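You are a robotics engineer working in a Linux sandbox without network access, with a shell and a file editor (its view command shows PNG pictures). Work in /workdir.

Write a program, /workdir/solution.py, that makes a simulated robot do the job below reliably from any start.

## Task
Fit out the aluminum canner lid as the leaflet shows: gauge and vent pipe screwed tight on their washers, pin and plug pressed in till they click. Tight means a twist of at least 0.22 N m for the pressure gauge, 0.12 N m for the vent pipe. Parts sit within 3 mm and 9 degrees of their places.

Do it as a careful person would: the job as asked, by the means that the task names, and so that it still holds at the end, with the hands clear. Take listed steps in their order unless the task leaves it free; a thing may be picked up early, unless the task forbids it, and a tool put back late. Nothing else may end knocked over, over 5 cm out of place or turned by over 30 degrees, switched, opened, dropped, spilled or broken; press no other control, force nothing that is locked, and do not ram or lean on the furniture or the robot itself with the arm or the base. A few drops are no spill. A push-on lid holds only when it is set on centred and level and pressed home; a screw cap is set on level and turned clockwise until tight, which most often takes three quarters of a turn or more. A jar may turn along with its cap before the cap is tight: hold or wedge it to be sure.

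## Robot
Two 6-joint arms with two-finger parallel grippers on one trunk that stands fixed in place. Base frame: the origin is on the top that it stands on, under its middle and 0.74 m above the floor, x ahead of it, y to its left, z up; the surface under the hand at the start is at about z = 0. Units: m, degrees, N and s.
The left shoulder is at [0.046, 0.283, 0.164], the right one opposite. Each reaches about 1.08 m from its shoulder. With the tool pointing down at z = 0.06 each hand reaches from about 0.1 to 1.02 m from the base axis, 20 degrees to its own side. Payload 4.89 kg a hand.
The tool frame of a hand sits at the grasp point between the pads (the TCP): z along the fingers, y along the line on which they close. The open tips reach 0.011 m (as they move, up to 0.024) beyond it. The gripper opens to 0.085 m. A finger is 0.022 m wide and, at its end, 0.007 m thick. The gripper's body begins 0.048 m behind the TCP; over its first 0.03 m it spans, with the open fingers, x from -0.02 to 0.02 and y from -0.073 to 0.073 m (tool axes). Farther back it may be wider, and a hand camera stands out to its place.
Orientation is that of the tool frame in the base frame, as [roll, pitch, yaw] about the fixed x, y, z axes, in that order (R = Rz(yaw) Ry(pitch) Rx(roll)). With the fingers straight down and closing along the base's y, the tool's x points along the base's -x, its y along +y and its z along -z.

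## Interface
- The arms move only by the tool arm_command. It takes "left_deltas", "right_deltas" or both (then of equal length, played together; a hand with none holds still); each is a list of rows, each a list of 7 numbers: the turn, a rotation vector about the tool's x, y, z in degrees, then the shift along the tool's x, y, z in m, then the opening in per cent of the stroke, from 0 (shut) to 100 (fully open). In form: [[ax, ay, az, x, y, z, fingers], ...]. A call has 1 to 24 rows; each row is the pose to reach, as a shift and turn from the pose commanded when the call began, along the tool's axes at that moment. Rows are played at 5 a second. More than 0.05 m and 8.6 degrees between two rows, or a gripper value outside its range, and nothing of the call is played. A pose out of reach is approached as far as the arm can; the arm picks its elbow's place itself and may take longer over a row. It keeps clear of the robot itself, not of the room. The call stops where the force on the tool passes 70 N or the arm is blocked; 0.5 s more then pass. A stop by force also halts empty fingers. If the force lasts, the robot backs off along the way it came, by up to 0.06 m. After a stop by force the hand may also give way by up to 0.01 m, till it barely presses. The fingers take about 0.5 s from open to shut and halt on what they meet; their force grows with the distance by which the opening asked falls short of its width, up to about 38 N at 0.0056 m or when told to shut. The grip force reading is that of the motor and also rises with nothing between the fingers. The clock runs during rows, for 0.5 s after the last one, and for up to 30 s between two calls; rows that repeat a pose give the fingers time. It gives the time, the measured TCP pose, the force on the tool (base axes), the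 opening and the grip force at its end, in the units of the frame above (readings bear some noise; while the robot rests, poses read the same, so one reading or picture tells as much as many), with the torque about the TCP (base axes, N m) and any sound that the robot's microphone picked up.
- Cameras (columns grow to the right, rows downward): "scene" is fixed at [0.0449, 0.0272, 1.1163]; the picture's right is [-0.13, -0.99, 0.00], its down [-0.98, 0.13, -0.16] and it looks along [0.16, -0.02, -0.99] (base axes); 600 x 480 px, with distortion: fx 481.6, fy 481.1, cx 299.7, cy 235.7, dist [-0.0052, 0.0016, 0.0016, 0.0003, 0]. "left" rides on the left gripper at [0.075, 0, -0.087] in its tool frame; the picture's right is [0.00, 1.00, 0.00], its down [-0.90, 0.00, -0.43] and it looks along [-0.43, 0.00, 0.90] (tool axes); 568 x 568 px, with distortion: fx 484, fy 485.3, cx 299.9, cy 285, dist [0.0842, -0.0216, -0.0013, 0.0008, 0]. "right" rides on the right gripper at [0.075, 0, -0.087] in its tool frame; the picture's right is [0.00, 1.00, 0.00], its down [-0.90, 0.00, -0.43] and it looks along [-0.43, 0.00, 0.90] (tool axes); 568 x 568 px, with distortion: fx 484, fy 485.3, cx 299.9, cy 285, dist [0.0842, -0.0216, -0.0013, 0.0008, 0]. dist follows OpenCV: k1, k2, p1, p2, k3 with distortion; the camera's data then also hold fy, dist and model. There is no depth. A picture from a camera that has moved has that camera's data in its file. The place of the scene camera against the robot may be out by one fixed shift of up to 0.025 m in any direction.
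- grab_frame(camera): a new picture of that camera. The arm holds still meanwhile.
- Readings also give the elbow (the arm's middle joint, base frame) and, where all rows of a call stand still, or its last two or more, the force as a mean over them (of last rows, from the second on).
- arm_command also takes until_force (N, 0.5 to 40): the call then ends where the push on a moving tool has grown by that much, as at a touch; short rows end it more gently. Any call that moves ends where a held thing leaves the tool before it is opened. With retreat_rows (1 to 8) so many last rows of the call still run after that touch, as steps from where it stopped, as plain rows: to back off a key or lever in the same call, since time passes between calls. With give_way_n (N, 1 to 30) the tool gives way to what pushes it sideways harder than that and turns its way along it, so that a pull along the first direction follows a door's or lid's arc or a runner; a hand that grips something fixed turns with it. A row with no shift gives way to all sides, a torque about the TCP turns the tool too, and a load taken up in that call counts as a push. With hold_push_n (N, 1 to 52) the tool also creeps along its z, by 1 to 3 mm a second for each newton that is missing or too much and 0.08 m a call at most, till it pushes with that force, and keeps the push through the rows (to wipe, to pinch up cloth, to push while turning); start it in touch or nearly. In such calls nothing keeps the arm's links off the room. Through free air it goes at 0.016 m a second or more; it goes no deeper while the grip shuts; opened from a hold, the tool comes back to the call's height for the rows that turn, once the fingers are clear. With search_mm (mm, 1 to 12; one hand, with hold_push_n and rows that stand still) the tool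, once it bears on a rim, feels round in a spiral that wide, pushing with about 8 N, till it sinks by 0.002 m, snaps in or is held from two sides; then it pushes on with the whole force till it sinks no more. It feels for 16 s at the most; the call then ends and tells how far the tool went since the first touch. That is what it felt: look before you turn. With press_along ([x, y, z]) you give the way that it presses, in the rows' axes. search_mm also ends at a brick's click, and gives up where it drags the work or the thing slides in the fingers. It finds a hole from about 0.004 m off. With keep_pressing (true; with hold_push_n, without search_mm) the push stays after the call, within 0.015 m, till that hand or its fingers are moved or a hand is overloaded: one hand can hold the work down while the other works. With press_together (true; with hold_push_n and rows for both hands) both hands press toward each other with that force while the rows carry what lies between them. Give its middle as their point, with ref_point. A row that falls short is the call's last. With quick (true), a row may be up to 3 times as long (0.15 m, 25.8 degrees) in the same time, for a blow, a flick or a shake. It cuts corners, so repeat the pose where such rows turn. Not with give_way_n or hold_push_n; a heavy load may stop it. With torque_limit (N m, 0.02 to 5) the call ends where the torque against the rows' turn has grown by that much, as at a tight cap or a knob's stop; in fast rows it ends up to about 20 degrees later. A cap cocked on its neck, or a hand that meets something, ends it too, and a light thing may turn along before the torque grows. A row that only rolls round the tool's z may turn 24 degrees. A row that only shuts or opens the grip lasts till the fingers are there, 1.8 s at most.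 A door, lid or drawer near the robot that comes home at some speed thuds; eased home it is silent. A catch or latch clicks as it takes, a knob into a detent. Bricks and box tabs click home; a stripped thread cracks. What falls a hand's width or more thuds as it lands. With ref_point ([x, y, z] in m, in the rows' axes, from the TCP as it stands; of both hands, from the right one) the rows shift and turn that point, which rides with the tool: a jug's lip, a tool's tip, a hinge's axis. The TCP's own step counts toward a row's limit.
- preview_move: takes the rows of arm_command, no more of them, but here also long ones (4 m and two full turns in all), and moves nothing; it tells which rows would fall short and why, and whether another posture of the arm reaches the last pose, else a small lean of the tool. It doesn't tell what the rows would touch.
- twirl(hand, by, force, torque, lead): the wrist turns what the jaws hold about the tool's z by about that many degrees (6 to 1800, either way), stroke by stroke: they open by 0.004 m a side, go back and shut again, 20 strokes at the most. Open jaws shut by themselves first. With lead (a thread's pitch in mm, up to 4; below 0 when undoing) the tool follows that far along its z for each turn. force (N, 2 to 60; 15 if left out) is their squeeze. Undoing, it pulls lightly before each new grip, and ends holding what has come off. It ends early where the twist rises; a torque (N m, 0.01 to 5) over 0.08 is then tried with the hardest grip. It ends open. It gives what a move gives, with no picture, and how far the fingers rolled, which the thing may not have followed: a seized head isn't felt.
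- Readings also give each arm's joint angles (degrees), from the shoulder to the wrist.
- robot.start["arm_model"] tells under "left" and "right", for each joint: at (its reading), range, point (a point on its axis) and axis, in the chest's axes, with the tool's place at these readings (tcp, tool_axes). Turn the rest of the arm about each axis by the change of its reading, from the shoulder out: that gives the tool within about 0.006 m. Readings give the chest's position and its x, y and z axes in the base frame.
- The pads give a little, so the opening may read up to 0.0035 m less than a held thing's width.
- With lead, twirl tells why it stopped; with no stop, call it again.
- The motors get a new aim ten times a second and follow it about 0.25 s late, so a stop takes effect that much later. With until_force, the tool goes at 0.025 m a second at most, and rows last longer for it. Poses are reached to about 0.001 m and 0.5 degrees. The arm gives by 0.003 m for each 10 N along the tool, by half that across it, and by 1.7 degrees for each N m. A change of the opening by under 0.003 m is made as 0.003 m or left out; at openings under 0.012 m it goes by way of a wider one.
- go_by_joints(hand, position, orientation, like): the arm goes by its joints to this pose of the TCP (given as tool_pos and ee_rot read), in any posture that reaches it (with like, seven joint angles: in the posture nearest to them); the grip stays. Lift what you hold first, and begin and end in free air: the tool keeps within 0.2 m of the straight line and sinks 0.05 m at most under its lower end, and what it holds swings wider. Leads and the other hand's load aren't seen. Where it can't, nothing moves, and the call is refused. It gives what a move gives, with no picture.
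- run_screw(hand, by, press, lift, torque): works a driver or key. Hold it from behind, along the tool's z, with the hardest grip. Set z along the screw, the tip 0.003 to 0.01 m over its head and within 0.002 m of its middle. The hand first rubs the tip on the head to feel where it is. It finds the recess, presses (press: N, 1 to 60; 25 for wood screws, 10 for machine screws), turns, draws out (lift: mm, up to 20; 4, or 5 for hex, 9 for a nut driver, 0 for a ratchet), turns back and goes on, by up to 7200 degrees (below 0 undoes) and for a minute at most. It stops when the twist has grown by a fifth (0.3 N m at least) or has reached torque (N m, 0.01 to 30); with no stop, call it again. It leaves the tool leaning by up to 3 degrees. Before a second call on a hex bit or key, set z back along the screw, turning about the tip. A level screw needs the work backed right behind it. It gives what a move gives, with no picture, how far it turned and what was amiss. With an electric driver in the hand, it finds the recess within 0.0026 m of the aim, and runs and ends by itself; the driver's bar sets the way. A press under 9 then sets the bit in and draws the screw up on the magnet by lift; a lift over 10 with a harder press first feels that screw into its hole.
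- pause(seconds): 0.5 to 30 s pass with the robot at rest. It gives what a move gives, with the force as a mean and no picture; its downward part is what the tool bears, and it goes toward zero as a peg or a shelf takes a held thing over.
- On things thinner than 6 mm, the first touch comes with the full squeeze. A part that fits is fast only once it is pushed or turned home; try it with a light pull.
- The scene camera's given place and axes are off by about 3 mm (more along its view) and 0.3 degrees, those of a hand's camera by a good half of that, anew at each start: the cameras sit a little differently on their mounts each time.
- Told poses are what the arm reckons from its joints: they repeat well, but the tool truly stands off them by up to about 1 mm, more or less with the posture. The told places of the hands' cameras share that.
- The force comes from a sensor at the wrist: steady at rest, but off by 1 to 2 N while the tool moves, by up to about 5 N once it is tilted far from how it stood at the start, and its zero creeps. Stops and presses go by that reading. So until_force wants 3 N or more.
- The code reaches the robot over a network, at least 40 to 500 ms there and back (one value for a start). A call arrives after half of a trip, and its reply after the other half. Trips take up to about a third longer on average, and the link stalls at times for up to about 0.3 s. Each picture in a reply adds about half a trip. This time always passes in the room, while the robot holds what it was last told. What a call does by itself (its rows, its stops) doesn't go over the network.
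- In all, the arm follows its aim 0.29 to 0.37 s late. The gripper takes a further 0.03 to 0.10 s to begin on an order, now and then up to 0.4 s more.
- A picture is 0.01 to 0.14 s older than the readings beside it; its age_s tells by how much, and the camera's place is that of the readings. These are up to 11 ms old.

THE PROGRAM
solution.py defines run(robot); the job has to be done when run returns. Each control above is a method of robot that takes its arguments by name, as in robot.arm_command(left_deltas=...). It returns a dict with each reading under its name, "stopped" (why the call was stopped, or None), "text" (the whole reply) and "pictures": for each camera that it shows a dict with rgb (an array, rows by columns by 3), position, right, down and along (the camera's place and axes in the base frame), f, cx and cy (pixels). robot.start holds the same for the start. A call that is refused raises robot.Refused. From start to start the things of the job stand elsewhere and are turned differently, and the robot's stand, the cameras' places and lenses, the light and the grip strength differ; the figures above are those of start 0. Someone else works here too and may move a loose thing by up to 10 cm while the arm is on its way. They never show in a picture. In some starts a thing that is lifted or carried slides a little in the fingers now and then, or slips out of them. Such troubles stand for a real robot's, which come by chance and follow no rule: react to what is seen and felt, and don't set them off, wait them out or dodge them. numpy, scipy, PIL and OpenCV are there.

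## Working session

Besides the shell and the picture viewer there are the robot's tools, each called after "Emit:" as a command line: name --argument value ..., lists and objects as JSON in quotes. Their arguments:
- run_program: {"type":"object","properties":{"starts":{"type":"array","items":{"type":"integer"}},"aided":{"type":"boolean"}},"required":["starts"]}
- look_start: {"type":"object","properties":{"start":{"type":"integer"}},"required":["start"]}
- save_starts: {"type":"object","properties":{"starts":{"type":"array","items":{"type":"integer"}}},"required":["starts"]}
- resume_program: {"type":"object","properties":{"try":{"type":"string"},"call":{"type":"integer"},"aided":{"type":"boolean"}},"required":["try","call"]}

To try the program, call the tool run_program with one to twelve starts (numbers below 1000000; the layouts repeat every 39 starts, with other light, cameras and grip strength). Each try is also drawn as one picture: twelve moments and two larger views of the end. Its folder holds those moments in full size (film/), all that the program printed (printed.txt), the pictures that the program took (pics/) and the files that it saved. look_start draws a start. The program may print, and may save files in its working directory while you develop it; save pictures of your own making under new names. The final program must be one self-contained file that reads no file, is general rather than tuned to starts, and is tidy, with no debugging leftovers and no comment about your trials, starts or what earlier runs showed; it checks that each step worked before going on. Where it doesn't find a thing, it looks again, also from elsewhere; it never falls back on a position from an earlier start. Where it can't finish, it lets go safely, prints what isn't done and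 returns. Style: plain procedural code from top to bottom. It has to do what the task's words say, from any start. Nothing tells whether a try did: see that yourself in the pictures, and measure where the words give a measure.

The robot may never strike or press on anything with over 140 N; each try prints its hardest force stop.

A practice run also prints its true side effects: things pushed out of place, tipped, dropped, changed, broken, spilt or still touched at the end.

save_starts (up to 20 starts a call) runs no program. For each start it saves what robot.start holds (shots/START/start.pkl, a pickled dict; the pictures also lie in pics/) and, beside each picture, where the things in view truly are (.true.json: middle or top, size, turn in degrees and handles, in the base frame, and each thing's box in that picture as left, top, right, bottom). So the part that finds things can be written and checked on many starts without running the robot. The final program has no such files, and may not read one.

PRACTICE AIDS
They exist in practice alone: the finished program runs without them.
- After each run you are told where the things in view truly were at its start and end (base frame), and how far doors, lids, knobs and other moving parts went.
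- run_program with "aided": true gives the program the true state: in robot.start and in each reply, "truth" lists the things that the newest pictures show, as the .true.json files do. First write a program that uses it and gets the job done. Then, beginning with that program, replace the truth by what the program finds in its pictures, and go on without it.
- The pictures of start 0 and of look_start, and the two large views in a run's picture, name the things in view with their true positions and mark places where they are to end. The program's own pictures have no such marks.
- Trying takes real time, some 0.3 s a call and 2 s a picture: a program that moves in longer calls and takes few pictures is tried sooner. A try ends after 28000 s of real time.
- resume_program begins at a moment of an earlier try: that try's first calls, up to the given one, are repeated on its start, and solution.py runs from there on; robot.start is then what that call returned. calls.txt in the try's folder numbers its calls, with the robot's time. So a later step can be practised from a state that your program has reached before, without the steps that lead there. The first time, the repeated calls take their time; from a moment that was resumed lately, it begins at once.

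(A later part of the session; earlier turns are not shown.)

```bash
cd /workdir; ls; wc -l src/*.py; cat mk.sh; cat x0.py; cat x1.py; cat devkit.py
```

```text
crop.py
data.py
devkit.py
e1.py
e2.py
e3.py
e4.py
e4b.py
e5.py
e6.py
lib0.py
logs.py
mk.sh
mock.py
mont.py
off.py
pics
runs
shots
solution.py
src
st1.py
start0
t1.py
t10.py
t11.py
t12.py
t13.py
t14.py
t2.py
t3.py
t4.py
t5.py
t6.py
t7.py
t8.py
t9.py
tab.py
tab.txt
v
x0.py
x1.py
   66 src/a_head.py
   65 src/b_kin.py
   98 src/c_clear.py
  156 src/d_move.py
   60 src/e_see.py
   75 src/f_lid.py
  219 src/g_fit.py
  147 src/h_world.py
  162 src/i_look.py
  233 src/j_hands.py
 1281 total
#!/bin/bash
# mk.sh script [rundir call]
cd /workdir; cat src/*.py devkit.py x0.py > solution.py
if [ -n "$2" ]; then echo "STATE='$(base64 -w0 $2/state_$3.pkl)'; N0=$3" >> solution.py; fi
cat $1 >> solution.py
def TR(n): return cell['robot'].truth[n]
def rep(h,tag=''):
    n=cell['now']; print(tag,'| #',cell['robot'].n,'t',n['time'],'pos',np.array(n[h+'_tool_pos'])*1e3,'F',n[h+'_ft_force'],'T',n[h+'_ft_torque'],'w',round(n[h+'_grip_width']*1e3,1),n['stopped'],{k:v for k,v in n.items() if k not in('stopped','text','time','truth','pictures','chest position','chest axes') and not k.startswith(('left_','right_','stopped')) and 'joints allow' not in k})
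def tr(*names):
    for t in cell['robot'].last_truth:
        if t['name'] in names: print('   TRUE',t['name'],t['centre'],'yaw',t['yaw'],'tilt',t['tilt'],t['foot_top_z'])
def site(n,z): return place(cell['lid'],[LID_HOLES[n][0]*MM,LID_HOLES[n][1]*MM,z])
def dbg(view,kind,pose,size=240):
    c=place(pose,middle_of(kind)); half=max(0.03,1.6*span_of(kind)); pitch=half/(size//2)
    im=overhead(view,view['rgb'],c,half,pitch)[...,::-1].clip(0,255).astype(np.uint8).copy()
    for (m,a,b),col in zip(regions(window(view,kind,c,half,pitch),kind,pose,len(im)),[(0,255,0),(255,0,255)]):
        im[(a>0)&(cv2.erode(a,np.ones((3,3)))==0)&((np.indices(a.shape).sum(0)//3)%2==0)]=col
    cv2.imwrite(f"d{cell['robot'].n:03d}_{kind.split()[0]}.png",im)
def checkpoint(tag):
    h=cell.get('holder') or 'right'; play(h,[cell['aim'][h]])
    _pk.dump({k:v for k,v in cell.items() if k not in('robot','now')},open(f"state_{cell['robot'].n+cell.get('n0',0)}.pkl",'wb')); print('CHECKPOINT',tag,cell['robot'].n+cell.get('n0',0))
def setup(robot):
    robot=_Rec(robot); cell.update(robot=robot,now=robot.start)
    np.set_printoptions(precision=3)
    if 'STATE' in globals():
        import base64; cell.update(_pk.loads(base64.b64decode(STATE))); cell['n0']=N0; return robot
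    cell.update(opening={h:STROKE for h in HANDS},held=None,holder=None,things={},fitted={},false=[],lid=None,aim={h:pose_of(h) for h in HANDS},mount={h:(CAMERA_PLACE,CAMERA_AXES) for h in HANDS})
    read_arms(robot.start)
    for h in HANDS:
        p,R=pose_of(h); glide(h,(np.r_[p[0]-0.03,p[1],max(p[2]+0.03,0.36)],R),0.04)
    views=survey_views(SURVEYS[0])
    cell['tint']={h:table_tint([v for v in views if v['hand']==h]) for h in HANDS}
    note_furniture(views)
    for h in HANDS[::-1]: calibrate(h)
    take_stock(views)
    print({k:np.round(middle(k),3).tolist() for k in cell['things']}); print([(b,np.round(p*1e3,1).tolist(),round(d*1e3,1)) for b,p,d in cell['holes']])
    checkpoint('surveyed')
    return robot
def run(robot):
    robot=setup(robot)
    for n in ('pin',):
        fetch(n); checkpoint(n)

import pickle as _pk, time as _tm
class _Rec:
    def __init__(s,r): s._r=r; s.start=r.start; s.Refused=r.Refused; s._f=open('log.pkl','wb'); _pk.dump(('start',{},r.start),s._f); s.n=0; s.truth={}; s._t(r.start)
    def _t(s,r):
        s.last_truth=r.get('truth') or []
        for t in s.last_truth: s.truth[t['name']]=t
    def __getattr__(s,n):
        f=getattr(s._r,n)
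        def g(**k):
            r=f(**k); _pk.dump((n,k,r),s._f); s._f.flush(); s._t(r); s.n+=1
            return r
        return g
np.set_printoptions(precision=4,suppress=True,linewidth=170)
```

```bash
cd /workdir; cat src/a_head.py src/b_kin.py src/c_clear.py src/d_move.py
```

```text
"""Fits out the canner lid in the leaflet's order: plug and pin, washers, vent pipe, gauge, regulator, rings.

Lengths are in metres and angles in degrees. A pose is a pair of a position and a rotation matrix.
"""
import functools
import itertools

import cv2
import numpy as np
from scipy.optimize import least_squares, minimize
from scipy.spatial.transform import Rotation

MM = 0.001
HANDS = ("left", "right")
UP = np.array([0.0, 0.0, 1.0])
cell = {}


# ---------------------------------------------------------------- geometry

def turn(axis, angle):
    """The rotation by an angle about the axis 'x', 'y' or 'z'."""
    return Rotation.from_euler(axis, angle, degrees=True).as_matrix()


def tool_axes(yaw, lean=0.0):
    """Fingers down, the hand camera facing the heading yaw; a positive lean tips the fingers that way."""
    return turn("z", yaw) @ turn("y", 180 - lean)


def heading(vector):
    return float(np.degrees(np.arctan2(vector[1], vector[0])))


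def direction(yaw):
    return np.array([np.cos(np.radians(yaw)), np.sin(np.radians(yaw)), 0.0])


def wrap(angle, period=360.0):
    return (angle + period / 2) % period - period / 2


def angle_between(a, b):
    return float(np.degrees(np.arccos(np.clip(a @ b / norm(a) / norm(b), -1, 1))))


def norm(vector):
    return float(np.linalg.norm(vector))


def compose(outer, inner):
    return outer[0] + outer[1] @ inner[0], outer[1] @ inner[1]


def invert(pose):
    return -pose[1].T @ pose[0], pose[1].T


def shifted(pose, shift):
    return pose[0] + shift, pose[1]


def place(pose, points):
    """Points given in a pose's own axes, in the outer frame."""
    return np.asarray(points) @ pose[1].T + pose[0]


# ---------------------------------------------------------------- the arms

UPPER_ARM, FOREARM, ARM_OFFSET, WRIST, HAND_LENGTH = 0.425, 0.392, 0.134, 0.100, 0.242
CAMERA_PLACE = np.array([0.075, 0.0, -0.0875])
CAMERA_AXES = np.array([[0.0, -0.9027, -0.4303], [1.0, 0.0, 0.0], [0.0, -0.4303, 0.9027]])
STROKE = 0.085


def read_arms(start):
    """Takes each arm's shoulder axis and joint ranges from the robot's own model."""
    cell["base"], cell["range"] = {}, {}
    for hand in HANDS:
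        model = start["arm_model"][hand]
        cell["base"][hand] = np.array(start["chest position"]) + model["point"][0]
        cell["range"][hand] = np.delete(np.array(model["range"]), 2, axis=0)


def mirror(hand):
    """The right arm is the left one's mirror image."""
    return np.array([1.0, 1.0 if hand == "left" else -1.0, 1.0])


def forward(hand, joints):
    """For rows of six joint angles: the TCP, the tool's axes and the points that the links run through."""
    q = np.radians(np.atleast_2d(joints)).T[..., None]
    ahead = np.cos(q[0]) * [1, 0, 0] - np.sin(q[0]) * [0, 1, 0]
    aside = np.cross(UP, ahead)
    pitch = q[1] + q[2] - q[3]
    elbow = UPPER_ARM * (np.sin(q[1]) * ahead + np.cos(q[1]) * UP)
    wrist = elbow + FOREARM * (np.sin(q[1] + q[2]) * ahead + np.cos(q[1] + q[2]) * UP)
    link = np.cos(pitch) * ahead - np.sin(pitch) * UP
    z = np.sin(q[4]) * np.cross(aside, link) - np.cos(q[4]) * aside
    x = -np.cos(q[5]) * link + np.sin(q[5]) * np.cross(z, link)
    knee = wrist - ARM_OFFSET * aside
    last = knee + WRIST * link
    points = [0 * ahead - 0.14 * UP, 0 * ahead, -0.145 * aside, elbow - 0.145 * aside, elbow, wrist, knee, last,
              last + 0.12 * z, last + HAND_LENGTH * z]
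    flip = mirror(hand)
    points = np.stack(points, axis=1) * flip + cell["base"][hand]
    axes = np.stack([x, np.cross(z, x), z], axis=2) * flip[:, None] * flip
    return points[:, -1], axes, points[:, :-1]


def inverse(hand, positions, axes):
    """Joint angles with the elbow up for rows of poses; NaN where a pose is out of reach."""
    flip = mirror(hand)
    axes = np.reshape(axes, (-1, 3, 3)) * flip[:, None] * flip
    x, z = axes[:, :, 0], axes[:, :, 2]
    last = (np.reshape(positions, (-1, 3)) - cell["base"][hand]) * flip - HAND_LENGTH * z
    with np.errstate(invalid="ignore"):
        pan = -np.arctan2(last[:, 1], last[:, 0]) - np.arcsin(ARM_OFFSET / np.hypot(last[:, 0], last[:, 1]))
        ahead = np.stack([np.cos(pan), -np.sin(pan), 0 * pan], axis=1)
        pitch = np.arctan2(-np.sum(z * ahead, axis=1), -z[:, 2])
        swing = np.arccos(-np.sum(z * np.cross(UP, ahead), axis=1))
        link = np.cos(pitch)[:, None] * ahead - np.sin(pitch)[:, None] * UP
        wrist = last - WRIST * link
        out, high = np.sum(wrist * ahead, axis=1), wrist[:, 2]
        bend = np.arccos((out ** 2 + high ** 2 - UPPER_ARM ** 2 - FOREARM ** 2) / (2 * UPPER_ARM * FOREARM))
    lift = np.arctan2(out, high) - np.arctan2(FOREARM * np.sin(bend), UPPER_ARM + FOREARM * np.cos(bend))
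    roll = np.arctan2(np.sum(x * np.cross(z, link), axis=1), -np.sum(x * link, axis=1))
    joints = np.degrees(np.stack([pan, lift, bend, lift + bend - pitch, swing, roll], axis=1))
    joints[:, 0] = wrap(joints[:, 0])
    return joints


# ---------------------------------------------------------------- clearance

# For each link between two of forward()'s points: its radius and how many balls stand for it.
LINKS = [(0.066, 3), (0.068, 4), (0.056, 9), (0.068, 4), (0.046, 9), (0.056, 4), (0.054, 3), (0.043, 4)]
SELF_GAP = 0.026


def tip_reach(width):
    """How far the finger tips reach beyond the TCP at an opening."""
    return np.sqrt(0.05715 ** 2 - (width / 2 - 0.0054) ** 2) - 0.0328


def hand_balls(width):
    """Balls (x, y, z, radius) that fill the gripper and its camera, in the tool's axes."""
    tip, half = tip_reach(width), width / 2
    balls = [(0, 0, -0.068, 0.022), (0, 0, -0.108, 0.039), (0.078, 0, -0.092, 0.025), (0.045, 0, -0.112, 0.018)]
    for side in (-1, 1):
        balls += [(x, side * (half + 0.0035), tip - back, 0.0035)
                  for x in (-0.0075, 0, 0.0075) for back in (0.0035, 0.011, 0.019, 0.027)]
        balls += [(x, side * (half + out), tip - back, radius)
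                  for x in (-0.005, 0.005) for out, back, radius in ((0.009, 0.041, 0.010), (0.016, 0.056, 0.014))]
        balls += [(0, side * 0.028, -0.068, 0.021), (0, side * 0.052, -0.068, 0.021), (0, side * 0.042, -0.092, 0.022)]
    return np.array(balls)


def arm_balls(hand, joints, width, load=None):
    """Centres and radii of balls that fill an arm and its load, and the link that each belongs to."""
    tcp, axes, points = forward(hand, joints)
    centres, radii, links = [], [], []
    for i, (radius, count) in enumerate(LINKS):
        share = np.linspace(0, 1, count)[None, :, None]
        centres.append(points[:, i:i + 1] * (1 - share) + points[:, i + 1:i + 2] * share)
        radii += [radius] * count
        links += [i] * count
    own = hand_balls(width) if load is None else np.vstack([hand_balls(width), load])
    centres.append(tcp[:, None] + np.einsum("nij,kj->nki", axes, own[:, :3]))
    return np.concatenate(centres, axis=1), np.r_[radii, own[:, 3]], np.r_[links, [len(LINKS)] * len(own)]


def box(pose, *size):
    return pose, np.array(size) / 2


def cylinder(pose, radius, height):
    return pose, np.array([radius, height / 2])


def distance_to(solid, points):
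    """Signed distance from points to a box or a cylinder."""
    (centre, axes), half = solid
    local = (points - centre) @ axes
    if len(half) == 2:
        local = np.stack([np.hypot(local[..., 0], local[..., 1]), local[..., 2]], axis=-1)
    beyond = np.abs(local) - half
    return np.linalg.norm(np.maximum(beyond, 0), axis=-1) + np.minimum(beyond.max(axis=-1), 0)


def trunk_solids():
    """The robot's foot, its bracket and the mast that leans back from it."""
    upright = np.eye(3)
    return [cylinder((np.array([0, 0, 0.045]), upright), 0.05, 0.09),
            box((np.array([-0.022, 0, 0.095]), upright), 0.19, 0.054, 0.02),
            cylinder((np.array([-0.109, 0, 0.59]), turn("y", -12.2)), 0.02, 1.0)]


def clearance(hand, joints, width, solids, load=None, as_it_stands=False):
    """For rows of joint angles: the gap between the arm and the solids, the robot itself and the table.

    The other arm counts as parked, unless it is to be taken as it stands.
    """
    joints = np.atleast_2d(joints)
    low, high = cell["range"][hand].T
    possible = np.all((joints > low + 1.5) & (joints < high - 1.5), axis=1)
    possible &= (np.abs(joints[:, 2] - 90) < 68) & (np.abs(joints[:, 4] - 90) < 72)
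    gaps = np.full(len(joints), -1.0)
    if not possible.any():
        return gaps
    centres, radii, links = arm_balls(hand, joints[possible], width, load)
    bulky = (links > 1) & (radii > 0.015)
    gap = (centres[:, bulky, 2] - radii[bulky]).min(axis=1)
    moving, padded = links > 1, radii + 0.005 * (radii > 0.008)
    for solid in solids + trunk_solids():
        gap = np.minimum(gap, (distance_to(solid, centres[:, moving]) - padded[moving]).min(axis=1))
    other = HANDS[hand == "left"]
    other_centres, other_radii, other_links = arm_balls(other, joints_of(other) if as_it_stands else PARKED, STROKE)
    big = other_radii > 0.012
    pairs = [(links > 1, other_centres[:, big], other_radii[big] + SELF_GAP),
             (links > 5, centres[:, links < 3], radii[links < 3] + SELF_GAP),
             (links > 7, centres[:, links == 4], radii[links == 4])]
    for mine, theirs, their_radii in pairs:
        own = centres[:, mine]
        squared = (own ** 2).sum(2)[:, :, None] + (theirs ** 2).sum(2)[:, None] - 2 * own @ theirs.transpose(0, 2, 1)
        apart = np.sqrt(np.maximum(squared, 0)) - radii[mine][:, None] - their_radii
        gap = np.minimum(gap, apart.min(axis=(1, 2)))
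    gaps[possible] = gap
    return gaps


# ---------------------------------------------------------------- moving

PARKED = np.array([-155.0, 0.0, 100.0, 100.0, 90.0, -60.0])
RAISED = np.array([0.0, -15.0, 95.0, 80.0, 90.0, 0.0])


class Setback(Exception):
    """A step did not go as meant; the caller looks again and retries."""


def joints_of(hand):
    return np.delete(np.array(cell["now"][hand + "_joint angles"], float), 2)


def width_of(hand):
    return float(cell["now"][hand + "_grip_width"])


def force_on(hand):
    return np.array(cell["now"][hand + "_ft_force"], float)


def pose_of(hand):
    axes = Rotation.from_euler("xyz", cell["now"][hand + "_ee_rot"], degrees=True).as_matrix()
    return np.array(cell["now"][hand + "_tool_pos"], float), axes


def call(control, **arguments):
    """Runs one of the robot's moving controls and keeps its readings."""
    try:
        cell["now"] = getattr(cell["robot"], control)(**arguments)
    except cell["robot"].Refused as refusal:
        raise Setback(f"{control} was refused: {refusal}") from None
    return cell["now"]


def play(hand, poses, **options):
    """Sends the TCP through poses, a row each; returns the last reply. Rows count from the pose last aimed at."""
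    for first in range(0, len(poses), 24):
        rows, aim = [], invert(cell["aim"][hand])
        for pose in poses[first:first + 24]:
            shift, axes = compose(aim, pose)
            row = np.r_[Rotation.from_matrix(axes).as_rotvec(degrees=True), shift, cell["opening"][hand] / STROKE * 100]
            rows.append(row.tolist())
        reply = call("arm_command", **{hand + "_deltas": rows}, **options)
        short = reply["stopped"] or "out of reach" in reply["text"]
        cell["aim"][hand] = pose_of(hand) if short else pose
        if short:
            break
    return reply


def between(start, end, shares):
    """Poses on the straight way from one pose to another."""
    swing = Rotation.from_matrix(start[1].T @ end[1]).as_rotvec()
    return [(start[0] + s * (end[0] - start[0]), start[1] @ Rotation.from_rotvec(s * swing).as_matrix()) for s in shares]


def glide(hand, pose, step=0.015, **options):
    """Moves the TCP in a straight line, by one step a row."""
    here = cell["aim"][hand]
    swing = np.degrees(Rotation.from_matrix(here[1].T @ pose[1]).magnitude())
    count = int(max(norm(pose[0] - here[0]) / step, swing / 6)) + 1
    return play(hand, between(here, pose, np.arange(1, count + 1) / count), **options)


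def settle(hand, pose):
    """Takes out what the last move has left between the TCP and a pose in free air."""
    for _ in range(3):
        here = pose_of(hand)
        if norm(here[0] - pose[0]) < 0.45 * MM and Rotation.from_matrix(here[1].T @ pose[1]).magnitude() < 0.008:
            break
        cell["aim"][hand] = here
        glide(hand, pose)


def grip(hand, opening):
    """Asks the fingers for an opening and returns the width that they reach."""
    cell["opening"][hand] = float(np.clip(opening, 0, STROKE))
    play(hand, [cell["aim"][hand]] * 2)
    return width_of(hand)


def route(hand, goal):
    """Joint angles to pass on a free way to the goal: as low as is safe, or else by way of other postures."""
    start, width, load = joints_of(hand), width_of(hand), load_balls(hand)
    solids = known_solids() + [box((np.array([0.4, 0, 0]), np.eye(3)), 1.4, 2.0, 2 * clutter_height())]
    ends = forward(hand, [start, goal])
    end_gaps = clearance(hand, [start, goal], width, solids, load, True)
    firm_gaps = clearance(hand, [start, goal], width, solids[:-1], load, True)

    def free(a, b):
        joints = np.linspace(a, b, int(np.abs(a - b).max() / 2.5) + 4)
        away = np.linalg.norm(forward(hand, joints)[0][:, None] - ends[0], axis=2)
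        for things, gaps, slope in ((solids, end_gaps, 0.5), (solids[:-1], firm_gaps, 0.1)):
            needed = np.minimum(0.012, (gaps - 1.5 * MM + slope * away).min(axis=1))
            if not np.all(clearance(hand, joints, width, things, load, True) >= needed):
                return False
        return True

    def lifted(end, height):
        position = np.r_[ends[0][end, :2], max(height, ends[0][end, 2])]
        return inverse(hand, position, ends[1][end])[0]

    if free(start, goal):
        return [goal]
    heights = (0.09, 0.12, 0.16, 0.21, 0.28, 0.36)
    outs, ins = ([q for q in (lifted(end, height) for height in heights) if np.isfinite(q).all()] for end in (0, 1))
    outs = [start] + [q for q in outs if np.abs(q - start).max() > 0.5 and free(start, q)]
    ins = [goal] + [q for q in ins if np.abs(q - goal).max() > 0.5 and free(q, goal)]
    for i, j in sorted(itertools.product(range(len(outs)), range(len(ins))), key=sum)[1:]:
        if free(outs[i], ins[j]):
            return [outs[i], ins[j], goal]
    chance = np.random.default_rng(0)
    for attempt in range(150):
        a, b = outs[-1 - attempt % 2 * chance.integers(len(outs))], ins[-1 - attempt % 2 * chance.integers(len(ins))]
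        stops = [np.r_[q[0], RAISED[1:5], q[5]] + chance.normal(size=6) * [25, 15, 15, 20, 15, 50] * min(attempt / 30, 1)
                 for q in (a, b)]
        if free(a, stops[0]) and free(stops[1], b) and free(*stops):
            return [a, *stops, b, goal]
    raise Setback(f"no free way for the {hand} arm")


def travel_to_joints(hand, goal):
    """Follows a free route in rows that start and end gently."""
    corners = [joints_of(hand)] + route(hand, goal)
    joints = np.vstack([np.linspace(a, b, 60) for a, b in zip(corners, corners[1:])])
    tcp, axes, _ = forward(hand, joints)
    swing = np.degrees(Rotation.from_matrix(axes[:-1].transpose(0, 2, 1) @ axes[1:]).magnitude())
    rows = np.max([np.linalg.norm(np.diff(tcp, axis=0), axis=1) / 0.04, swing / 7.5,
                   np.abs(np.diff(joints, axis=0)).max(axis=1) / 8], axis=0)
    if load_balls(hand) is not None:
        rows = rows * 1.4
    rows = np.r_[0, np.cumsum(rows + 1e-9)]
    marks = np.linspace(0, rows[-1], int(rows[-1]) + 2)
    marks = np.r_[marks[1] / 2, marks[1:-1], marks[-1] - marks[1] / 2, marks[-1], marks[-1]]
    tcp, axes, _ = forward(hand, np.stack([np.interp(marks, rows, column) for column in joints.T], axis=1))
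    reply = play(hand, list(zip(tcp, axes)))
    if reply["stopped"] or norm(pose_of(hand)[0] - tcp[-1]) > 0.006:
        raise Setback(f"the {hand} arm did not get there: {reply['stopped'] or 'it fell short'}")


def park(hand):
    if np.abs(joints_of(hand) - PARKED).max() > 5:
        travel_to_joints(hand, PARKED)


def travel(hand, pose):
    """Parks the other arm and brings this one to a pose."""
    park(HANDS[hand == "left"])
    goal = inverse(hand, *pose)[0]
    if not np.isfinite(goal).all():
        raise Setback(f"a pose is out of the {hand} arm's reach")
    travel_to_joints(hand, goal)
```

```bash
cd /workdir; cat src/e_see.py src/f_lid.py src/g_fit.py
```

```text
# ---------------------------------------------------------------- pictures

def snap(hand):
    """A picture from a hand's camera at rest, with what is needed to measure in it."""
    picture = cell["robot"].grab_frame(camera=hand)["pictures"][hand]
    return make_view(hand, picture)


def make_view(hand, picture):
    matrix = np.array([[picture["f"], 0, picture["cx"]], [0, picture.get("fy", picture["f"]), picture["cy"]], [0, 0, 1]])
    dist = np.array(picture.get("dist", np.zeros(5)), float)
    rgb = cv2.undistort(np.asarray(picture["rgb"], np.float32), matrix, dist)
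    return {"hand": hand, "rgb": rgb, "matrix": matrix, "tool": pose_of(hand), "width": width_of(hand)}


def camera_of(view):
    return compose(view["tool"], cell["mount"][view["hand"]])


def project(view, points, camera=None):
    """Pixels of points given in the base frame."""
    pixels = place(invert(camera or camera_of(view)), points) @ view["matrix"].T
    return pixels[..., :2] / np.maximum(pixels[..., 2:], 1e-3)


def overhead(view, image, centre, half, pitch):
    """An image of the view as it lies on the level plane through centre: columns along x, rows along y."""
    count = int(round(half / pitch))
    steps = np.arange(-count, count + 1) * pitch
    grid = np.stack([*np.meshgrid(steps, steps), np.zeros((len(steps),) * 2)], axis=2) + centre
    return cv2.remap(image, project(view, grid).astype(np.float32), None, cv2.INTER_LINEAR)


def disc(diameter):
    return cv2.getStructuringElement(cv2.MORPH_ELLIPSE, (int(diameter) | 1,) * 2)


def dark_spots(view, centre, half, pitch=0.4 * MM):
    """Middles and diameters of the round dark holes in a lighter surface that lies level with centre."""
    grey = overhead(view, view["rgb"].mean(axis=2), centre, half, pitch)
    size = int(0.017 / pitch) | 1
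    around = cv2.morphologyEx(cv2.GaussianBlur(grey, (0, 0), 1), cv2.MORPH_CLOSE, np.ones((size, size)))
    darkness = 1 - grey / (around + 1)
    cores = cv2.morphologyEx(np.uint8((darkness > 0.5) & (around > 70)), cv2.MORPH_OPEN, disc(0.005 / pitch))
    count, labels, stats, _ = cv2.connectedComponentsWithStats(cores)
    spots = []
    for label in range(1, count):
        left, top, wide, high, _ = stats[label]
        window = np.s_[max(top - 4, 0):top + high + 4, max(left - 4, 0):left + wide + 4]
        core = np.uint8(labels[window] == label)
        depth = np.median(darkness[window][core > 0])
        weight = np.clip((darkness[window] / depth - 0.3) / 0.4, 0, 1) * cv2.dilate(core, disc(5))
        moments = cv2.moments(weight)
        low, up = np.linalg.eigvalsh([[moments["mu20"], moments["mu11"]], [moments["mu11"], moments["mu02"]]])
        if low > 0.6 * up:
            middle = np.array([moments["m10"], moments["m01"]]) / moments["m00"] + [window[1].start, window[0].start]
            spots.append((centre + np.r_[(middle - len(grey) // 2) * pitch, 0], 2 * np.sqrt(moments["m00"] / np.pi) * pitch))
    return spots


# ---------------------------------------------------------------- the lid and the blocks

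# The lid's holes, by the part that goes in: x, y, z on the lid, and the diameter.
LID_HOLES = {"pin": (-74, -4, 29.5, 8.5), "plug": (74, -4, 29.5, 12.5), "gauge": (0, 42, 29.5, 10.4), "vent": (0, -48, 29.5, 10.4)}


def level_pose(x, y, yaw):
    return np.array([x, y, 0.0]), turn("z", yaw)


def align(own, seen):
    """The level pose that brings points of a thing nearest to where they were seen."""
    own, seen = (np.asarray(points)[:, :2] @ [1, 1j] for points in (own, seen))
    swing = np.vdot(own - own.mean(), seen - seen.mean())
    origin = seen.mean() - own.mean() * swing / abs(swing)
    return level_pose(origin.real, origin.imag, np.angle(swing, deg=True))


def match_pattern(pattern, candidates, slack):
    """The pose that puts most points of a pattern on one of their candidates, and those candidates."""
    best, best_score = (None, {}), 0
    for a, b in itertools.combinations(pattern, 2):
        for seen in itertools.product(candidates[a], candidates[b]):
            if abs(norm(seen[0][:2] - seen[1][:2]) - norm(pattern[a][:2] - pattern[b][:2])) > 2 * slack:
                continue
            pose, found, score = align([pattern[a], pattern[b]], seen), {}, 0
            for name, points in candidates.items():
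                misses = [norm((point - place(pose, pattern[name]))[:2]) for point in points]
                if misses and min(misses) < slack:
                    found[name], score = points[np.argmin(misses)], score + 1 - 0.5 * min(misses) / slack
            if score > best_score:
                best, best_score = (align([pattern[name] for name in found], list(found.values())), found), score
    return best


def see_lid(view, near, half):
    """The lid's pose and its holes as a view shows them; no pose with fewer than three holes."""
    pattern = {name: np.array(hole[:3]) * MM for name, hole in LID_HOLES.items()}
    spots = dark_spots(view, np.r_[near[:2], 0.0295], half)
    candidates = {name: [point for point, size in spots if abs(size / MM - hole[3]) < 1.2] for name, hole in LID_HOLES.items()}
    pose, found = match_pattern(pattern, candidates, 0.003)
    return (pose, found) if len(found) > 2 else (None, {})


def fit_mount(hand, views, lid):
    """Where a camera sits on its hand, from the lid's holes in views all round; also the error left, in pixels."""
    sights = [(view, LID_HOLES[name][:3], project(view, point)) for view in views
              for name, point in see_lid(view, lid[0], 0.12)[1].items()]

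    def mount(x):
        return CAMERA_PLACE + x[:3] * MM, CAMERA_AXES @ Rotation.from_rotvec(x[3:6], degrees=True).as_matrix()

    def errors(x):
        pose = level_pose(x[6] * MM, x[7] * MM, x[8])
        misses = [project(view, place(pose, np.array(hole) * MM), compose(view["tool"], mount(x))) - pixel
                  for view, hole, pixel in sights]
        return np.r_[np.ravel(misses), x[:3] * 0.1, x[3:6]]

    fit = least_squares(errors, np.r_[np.zeros(6), lid[0][:2] / MM, heading(lid[1][:, 0])], loss="soft_l1")
    if cell.get('verbose'): print('mount',hand,len(sights),fit.x,np.sqrt(np.mean(fit.fun[:-6] ** 2)))
    return mount(fit.x), level_pose(fit.x[6] * MM, fit.x[7] * MM, fit.x[8]), np.sqrt(np.mean(fit.fun[:-6] ** 2))


def calibrate(hand):
    """Rolls the wrist over the lid at two heights to measure the camera's place."""
    views, lid = [], cell["lid"]
    for height, rolls in ((0.22, (135, 45, -45, -135)), (0.125, (-135, -45, 45, 135))):
        joints = inverse(hand, lid[0] + height * UP, tool_axes(0))[0]
        for roll in rolls:
            park(HANDS[hand == "left"])
            travel_to_joints(hand, np.r_[joints[:5], roll])
            views.append(snap(hand))
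    cell["mount"][hand], cell["lid"], error = fit_mount(hand, views, lid)


# ---------------------------------------------------------------- shapes

def lathe(material, *outline):
    """A convex round piece from (height, radius) pairs in mm: material, points and the surface normals there."""
    outline = np.array([(outline[0][0], 0), *outline, (outline[-1][0], 0)]) * MM
    spokes = np.array([direction(angle) for angle in range(0, 360, 15)])
    points, normals = [], []
    for a, b in zip(outline, outline[1:]):
        rise, spread = (b - a) / norm(b - a)
        points += [a[0] * UP + a[1] * spokes, b[0] * UP + b[1] * spokes]
        normals += [rise * spokes - spread * UP] * 2
    return material, np.vstack(points), np.vstack(normals)


def cuboid(material, xs, ys, zs):
    return material, np.array(list(itertools.product(xs, ys, zs))) * MM, None


def moved(piece, pose):
    return piece[0], place(pose, piece[1]), None if piece[2] is None else piece[2] @ pose[1].T


def annulus(material, inner, outer, height):
    return [lathe(material, (0, outer), (height, outer)), lathe("gap", (0, inner)), lathe("gap", (height, inner))]


# Each part stands along its z, with z = 0 at the face that it is seated on.
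DIAL = moved(lathe("steel", (-11.5, 26), (-10, 27), (10, 27), (11.5, 26)), (0.043 * UP, turn("x", 90)))
THREAD = lathe("gold", (-11, 4), (-10, 4.8), (0, 4.8))
SHEET = (np.array([0.0, 0.0, 0.133]), turn("y", -54))
SHAPES = {
    "pin": [lathe("steel", (-13, 3), (-10, 4), (0, 4)), lathe("gold", (0, 8.5), (11, 8.5), (12, 7.5))],
    "plug": [lathe("black", (-9, 4.5), (-5.5, 6), (0, 6)), lathe("black", (0, 11), (8, 11), (11, 6))],
    "vent": [THREAD, lathe("gold", (0, 9.3), (11, 9.3)), lathe("steel", (11, 3.25), (36, 3.25), (38, 2.5))],
    "gauge": [THREAD, lathe("gold", (0, 11.7), (11, 11.7)), lathe("gold", (11, 6), (17, 6)), DIAL],
    "regulator": [lathe("steel", (0, 19), (4, 19)), lathe("steel", (4, 9.75), (27, 9.75), (31, 8.25)),
                  lathe("black", (31, 8.25), (45, 8.25), (47, 6))],
    "ring": annulus("steel", 10.5, 20, 10),
    "red washer": annulus("red", 5.75, 13, 3),
    "blue washer": annulus("blue", 5.75, 10, 3),
    "block": [cuboid("wood", (-85, 85), (-30, 30), (0, 18))],
    "bar": [cuboid("wood", (-5, 5), (-26, 26), (0, 8))],
    "leaflet": [moved(cuboid("neutral", (-164, -90), (-210, 210), (0,)), SHEET),
                moved(cuboid("paper", (-90, -40), (-240, 240), (0,)), SHEET)],
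}
# The tilts at which a thing comes to rest, each with the headings worth trying.
ALL_ROUND, HALF_ROUND = range(0, 360, 20), range(0, 180, 15)
RESTS = {
    "pin": {90: ALL_ROUND, 180: [0]}, "plug": {0: [0], 180: [0], 90: ALL_ROUND}, "vent": {90: ALL_ROUND, 0: [0]},
    "gauge": {90: ALL_ROUND, 0: HALF_ROUND}, "regulator": {0: [0], 103: ALL_ROUND}, "ring": {0: [0]},
    "red washer": {0: [0]}, "blue washer": {0: [0]}, "block": {0: HALF_ROUND}, "leaflet": {0: range(-30, 31, 6)},
}


@functools.lru_cache(None)
def points_of(kind):
    return np.vstack([piece[1] for piece in SHAPES[kind]])


@functools.lru_cache(None)
def middle_of(kind):
    points = points_of(kind)
    return (points.min(axis=0) + points.max(axis=0)) / 2


@functools.lru_cache(None)
def span_of(kind):
    return np.linalg.norm(points_of(kind) - middle_of(kind), axis=1).max()


def resting(kind, spot, yaw, tilt):
    """The pose of a thing that rests on a spot, its middle straight above it."""
    axes = turn("z", yaw) @ turn("x", tilt)
    position = spot - axes @ middle_of(kind)
    position[2] = spot[2] - (points_of(kind) @ axes[2]).min()
    return position, axes


# ---------------------------------------------------------------- fitting shapes to pictures

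def ramp(values, no, yes):
    return np.clip((values - no) / (yes - no) * 2 - 1, -1, 1)


def fill_hull(image, pixels, value):
    if len(pixels) > 2:
        cv2.fillConvexPoly(image, cv2.convexHull(np.int32(np.clip(pixels, -1e4, 1e4) * 16)), value, shift=4)


def table_tint(views):
    """The logarithmic colour of the table, which fills most of these views."""
    colours = np.log(np.vstack([view["rgb"][20:330:4, 20:-20:4].reshape(-1, 3) for view in views]) + 4)
    return np.median(colours - colours[:, 1:2], axis=0)


def hidden_in(view):
    """Marks the pixels that show the fingers or the picture's empty margin."""
    hidden = cv2.dilate(np.uint8(view["rgb"].max(axis=2) == 0), disc(5))
    tip, half = tip_reach(view["width"]) / MM, view["width"] / 2 / MM
    for side in (-1, 1):
        pad = cuboid(None, (-11.5, 11.5), (half, half + 8.5), (tip + 0.5, tip - 40))[1]
        link = np.vstack([cuboid(None, (-8, 8), (half + 5, half + 13), (tip - 5,))[1],
                          cuboid(None, (-20, 20), (half + 5, half + 50), (tip - 40, -48))[1]])
        for points in (pad, link):
            fill_hull(hidden, project(view, place(view["tool"], points * [1, side, 1])), 1)
    return hidden


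def colour_maps(view):
    """For each material, how much every pixel looks like it: from -1 to 1, and 0 where the view is hidden."""
    if "maps" not in view:
        colours = np.log(cv2.GaussianBlur(view["rgb"], (0, 0), 0.8) + 4) - cell["tint"][view["hand"]]
        red, blue, light = colours[..., 0] - colours[..., 1], colours[..., 2] - colours[..., 1], colours.mean(axis=2)
        shown = np.float32(1 - hidden_in(view))
        table = (np.abs(red) < 0.08) & (np.abs(blue) < 0.12) & (shown > 0)
        light -= np.median(light[table]) if table.sum() > 500 else np.median(light) - 0.75
        neutral = np.minimum(ramp(red, -0.07, -0.19), ramp(blue, -0.15, 0.0))
        maps = {"neutral": neutral, "steel": np.minimum(neutral, ramp(light, -0.5, -0.1)),
                "black": np.minimum(neutral, ramp(light, 0.3, -0.1)), "gold": ramp(blue, -0.45, -0.8),
                "wood": np.minimum(ramp(blue, -0.1, -0.3), ramp(blue, -0.9, -0.7)),
                "red": np.minimum(ramp(red, 0.2, 0.6), ramp(blue, -0.6, -0.3)),
                "blue": ramp(blue - red, 0.55, 0.95)}
        view["maps"] = {material: np.float32(values * shown) for material, values in maps.items()}
    return view["maps"]


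def window(view, kind, centre, half, pitch, ignore=()):
    """The overhead colour maps round a point, for the materials of one kind of thing."""
    materials = {piece[0] for piece in SHAPES[kind]} & set(colour_maps(view)) - set(ignore)
    return {"eye": camera_of(view)[0], "centre": centre, "pitch": pitch,
            "maps": {material: overhead(view, view["maps"][material], centre, half, pitch) for material in sorted(materials)}}


def regions(sight, kind, pose, size):
    """For each material, where a thing would show it in a window, and the margin round it, which would not.

    Bare steel counts only where it mirrors the room; elsewhere it takes the colour of what is beneath.
    """
    names, eye, plane = list(sight["maps"]), sight["eye"], sight["centre"]
    labels, outlines = np.zeros((size, size), np.uint8), np.zeros((len(names), size, size), np.uint8)
    eye_height = place(invert(pose), eye)[2]
    for material, points, normals in sorted(SHAPES[kind], key=lambda piece: -abs(piece[1][:, 2].mean() - eye_height)):
        rays = place(pose, points) - eye
        pixels = (eye + rays * (plane[2] - eye[2]) / np.minimum(rays[:, 2:], -MM) - plane)[:, :2] / sight["pitch"] + size // 2
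        fill_hull(labels, pixels, 0 if material == "gap" else 255)
        if material in names:
            fill_hull(outlines[names.index(material)], pixels, 1)
            if material == "steel":
                normals = normals @ pose[1].T
                facing = -np.sum(rays * normals, axis=1)
                pixels = pixels[(facing > 0) & (rays[:, 2] + 2 * facing * normals[:, 2] > 0.25 * rays[:, 2])]
            fill_hull(labels, pixels, names.index(material) + 1)
    reach = np.ones((2 * max(2, int(0.1 * span_of(kind) / sight["pitch"])) + 1,) * 2, np.uint8)
    outside = np.uint8(labels == 0)
    return [(sight["maps"][name], np.uint8(labels == i + 1), cv2.dilate(outlines[i], reach) & outside)
            for i, name in enumerate(names)]


def likeness(sights, kind, pose):
    """How well windows agree with a thing at a pose: 1 at best, about 0 for none."""
    total = 0.0
    for sight in sights:
        parts = regions(sight, kind, pose, len(next(iter(sight["maps"].values()))))
        scores = [(cv2.mean(values, inside)[0] - cv2.mean(values, margin)[0]) / 2 for values, inside, margin in parts]
        total += np.average(scores, weights=[cv2.countNonZero(inside) ** 0.3 + 1e-6 for _, inside, _ in parts])
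    return float(total / len(sights))


def refine(views, kind, pose, motions, stiffness=0.0, ignore=(), fineness=70):
    """The best likeness near a pose and the pose that has it.

    Each motion is a row of a shift in mm and a turn about the thing's middle in degrees, in the base frame.
    """
    middle, span = place(pose, middle_of(kind)), span_of(kind)
    sights = [window(view, kind, middle, 2 * span, span / fineness, ignore) for view in views]

    def stepped(x):
        motion = x @ motions
        swing = Rotation.from_rotvec(motion[3:], degrees=True).as_matrix()
        return middle + motion[:3] * MM + swing @ (pose[0] - middle), swing @ pose[1]

    def cost(x):
        return np.sum(stiffness * x ** 2) - likeness(sights, kind, stepped(x))

    x = np.zeros(len(motions))
    for reach in (span / 0.012, span / 0.04):
        simplex = x + np.vstack([0 * x, np.eye(len(x))]) * reach
        x = minimize(cost, x, method="Nelder-Mead", options={"initial_simplex": simplex, "xatol": reach / 12, "fatol": 1}).x
    return likeness(sights, kind, stepped(x)), stepped(x)


def level_motions(kind, pose):
    """The ways in which a resting thing can lie differently: along x, along y and, unless it stands round, in heading."""
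    motions = np.eye(6)[[0, 1, 5]] * [1, 1, 1, 1, 1, 0.06 / span_of(kind)]
    return motions[:2] if abs(pose[1][2, 2]) > 0.99 and len(RESTS[kind].get(0, [0])) == 1 else motions


def scan(view, kind, spot, reach, ignore=()):
    """For each resting tilt, the pose within reach of a spot that a coarse search likes best, with its likeness."""
    span = span_of(kind)
    pitch, found = span / 14, []
    for tilt, yaws in RESTS[kind].items():
        centre = place(resting(kind, spot, 0, tilt), middle_of(kind))
        sight, best = window(view, kind, centre, 2 * span + reach, pitch, ignore), (0.0, None)
        if max(values.max() for values in sight["maps"].values()) < 0.3:
            continue
        for yaw in yaws:
            pose = resting(kind, spot, yaw, tilt)
            parts = regions(sight, kind, pose, 57)
            scores = [cv2.matchTemplate(values, np.float32(inside / (inside.sum() + 1) - margin / (margin.sum() + 1)), cv2.TM_CCORR)
                      for values, inside, margin in parts]
            scores = np.average(scores, axis=0, weights=[inside.sum() ** 0.3 + 1e-6 for _, inside, _ in parts]) / 2
            _, score, _, peak = cv2.minMaxLoc(scores)
            if score > best[0]:
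                best = score, shifted(pose, np.r_[(np.array(peak) - len(scores) // 2) * pitch, 0])
        found += [best] if best[1] else []
    return found
```

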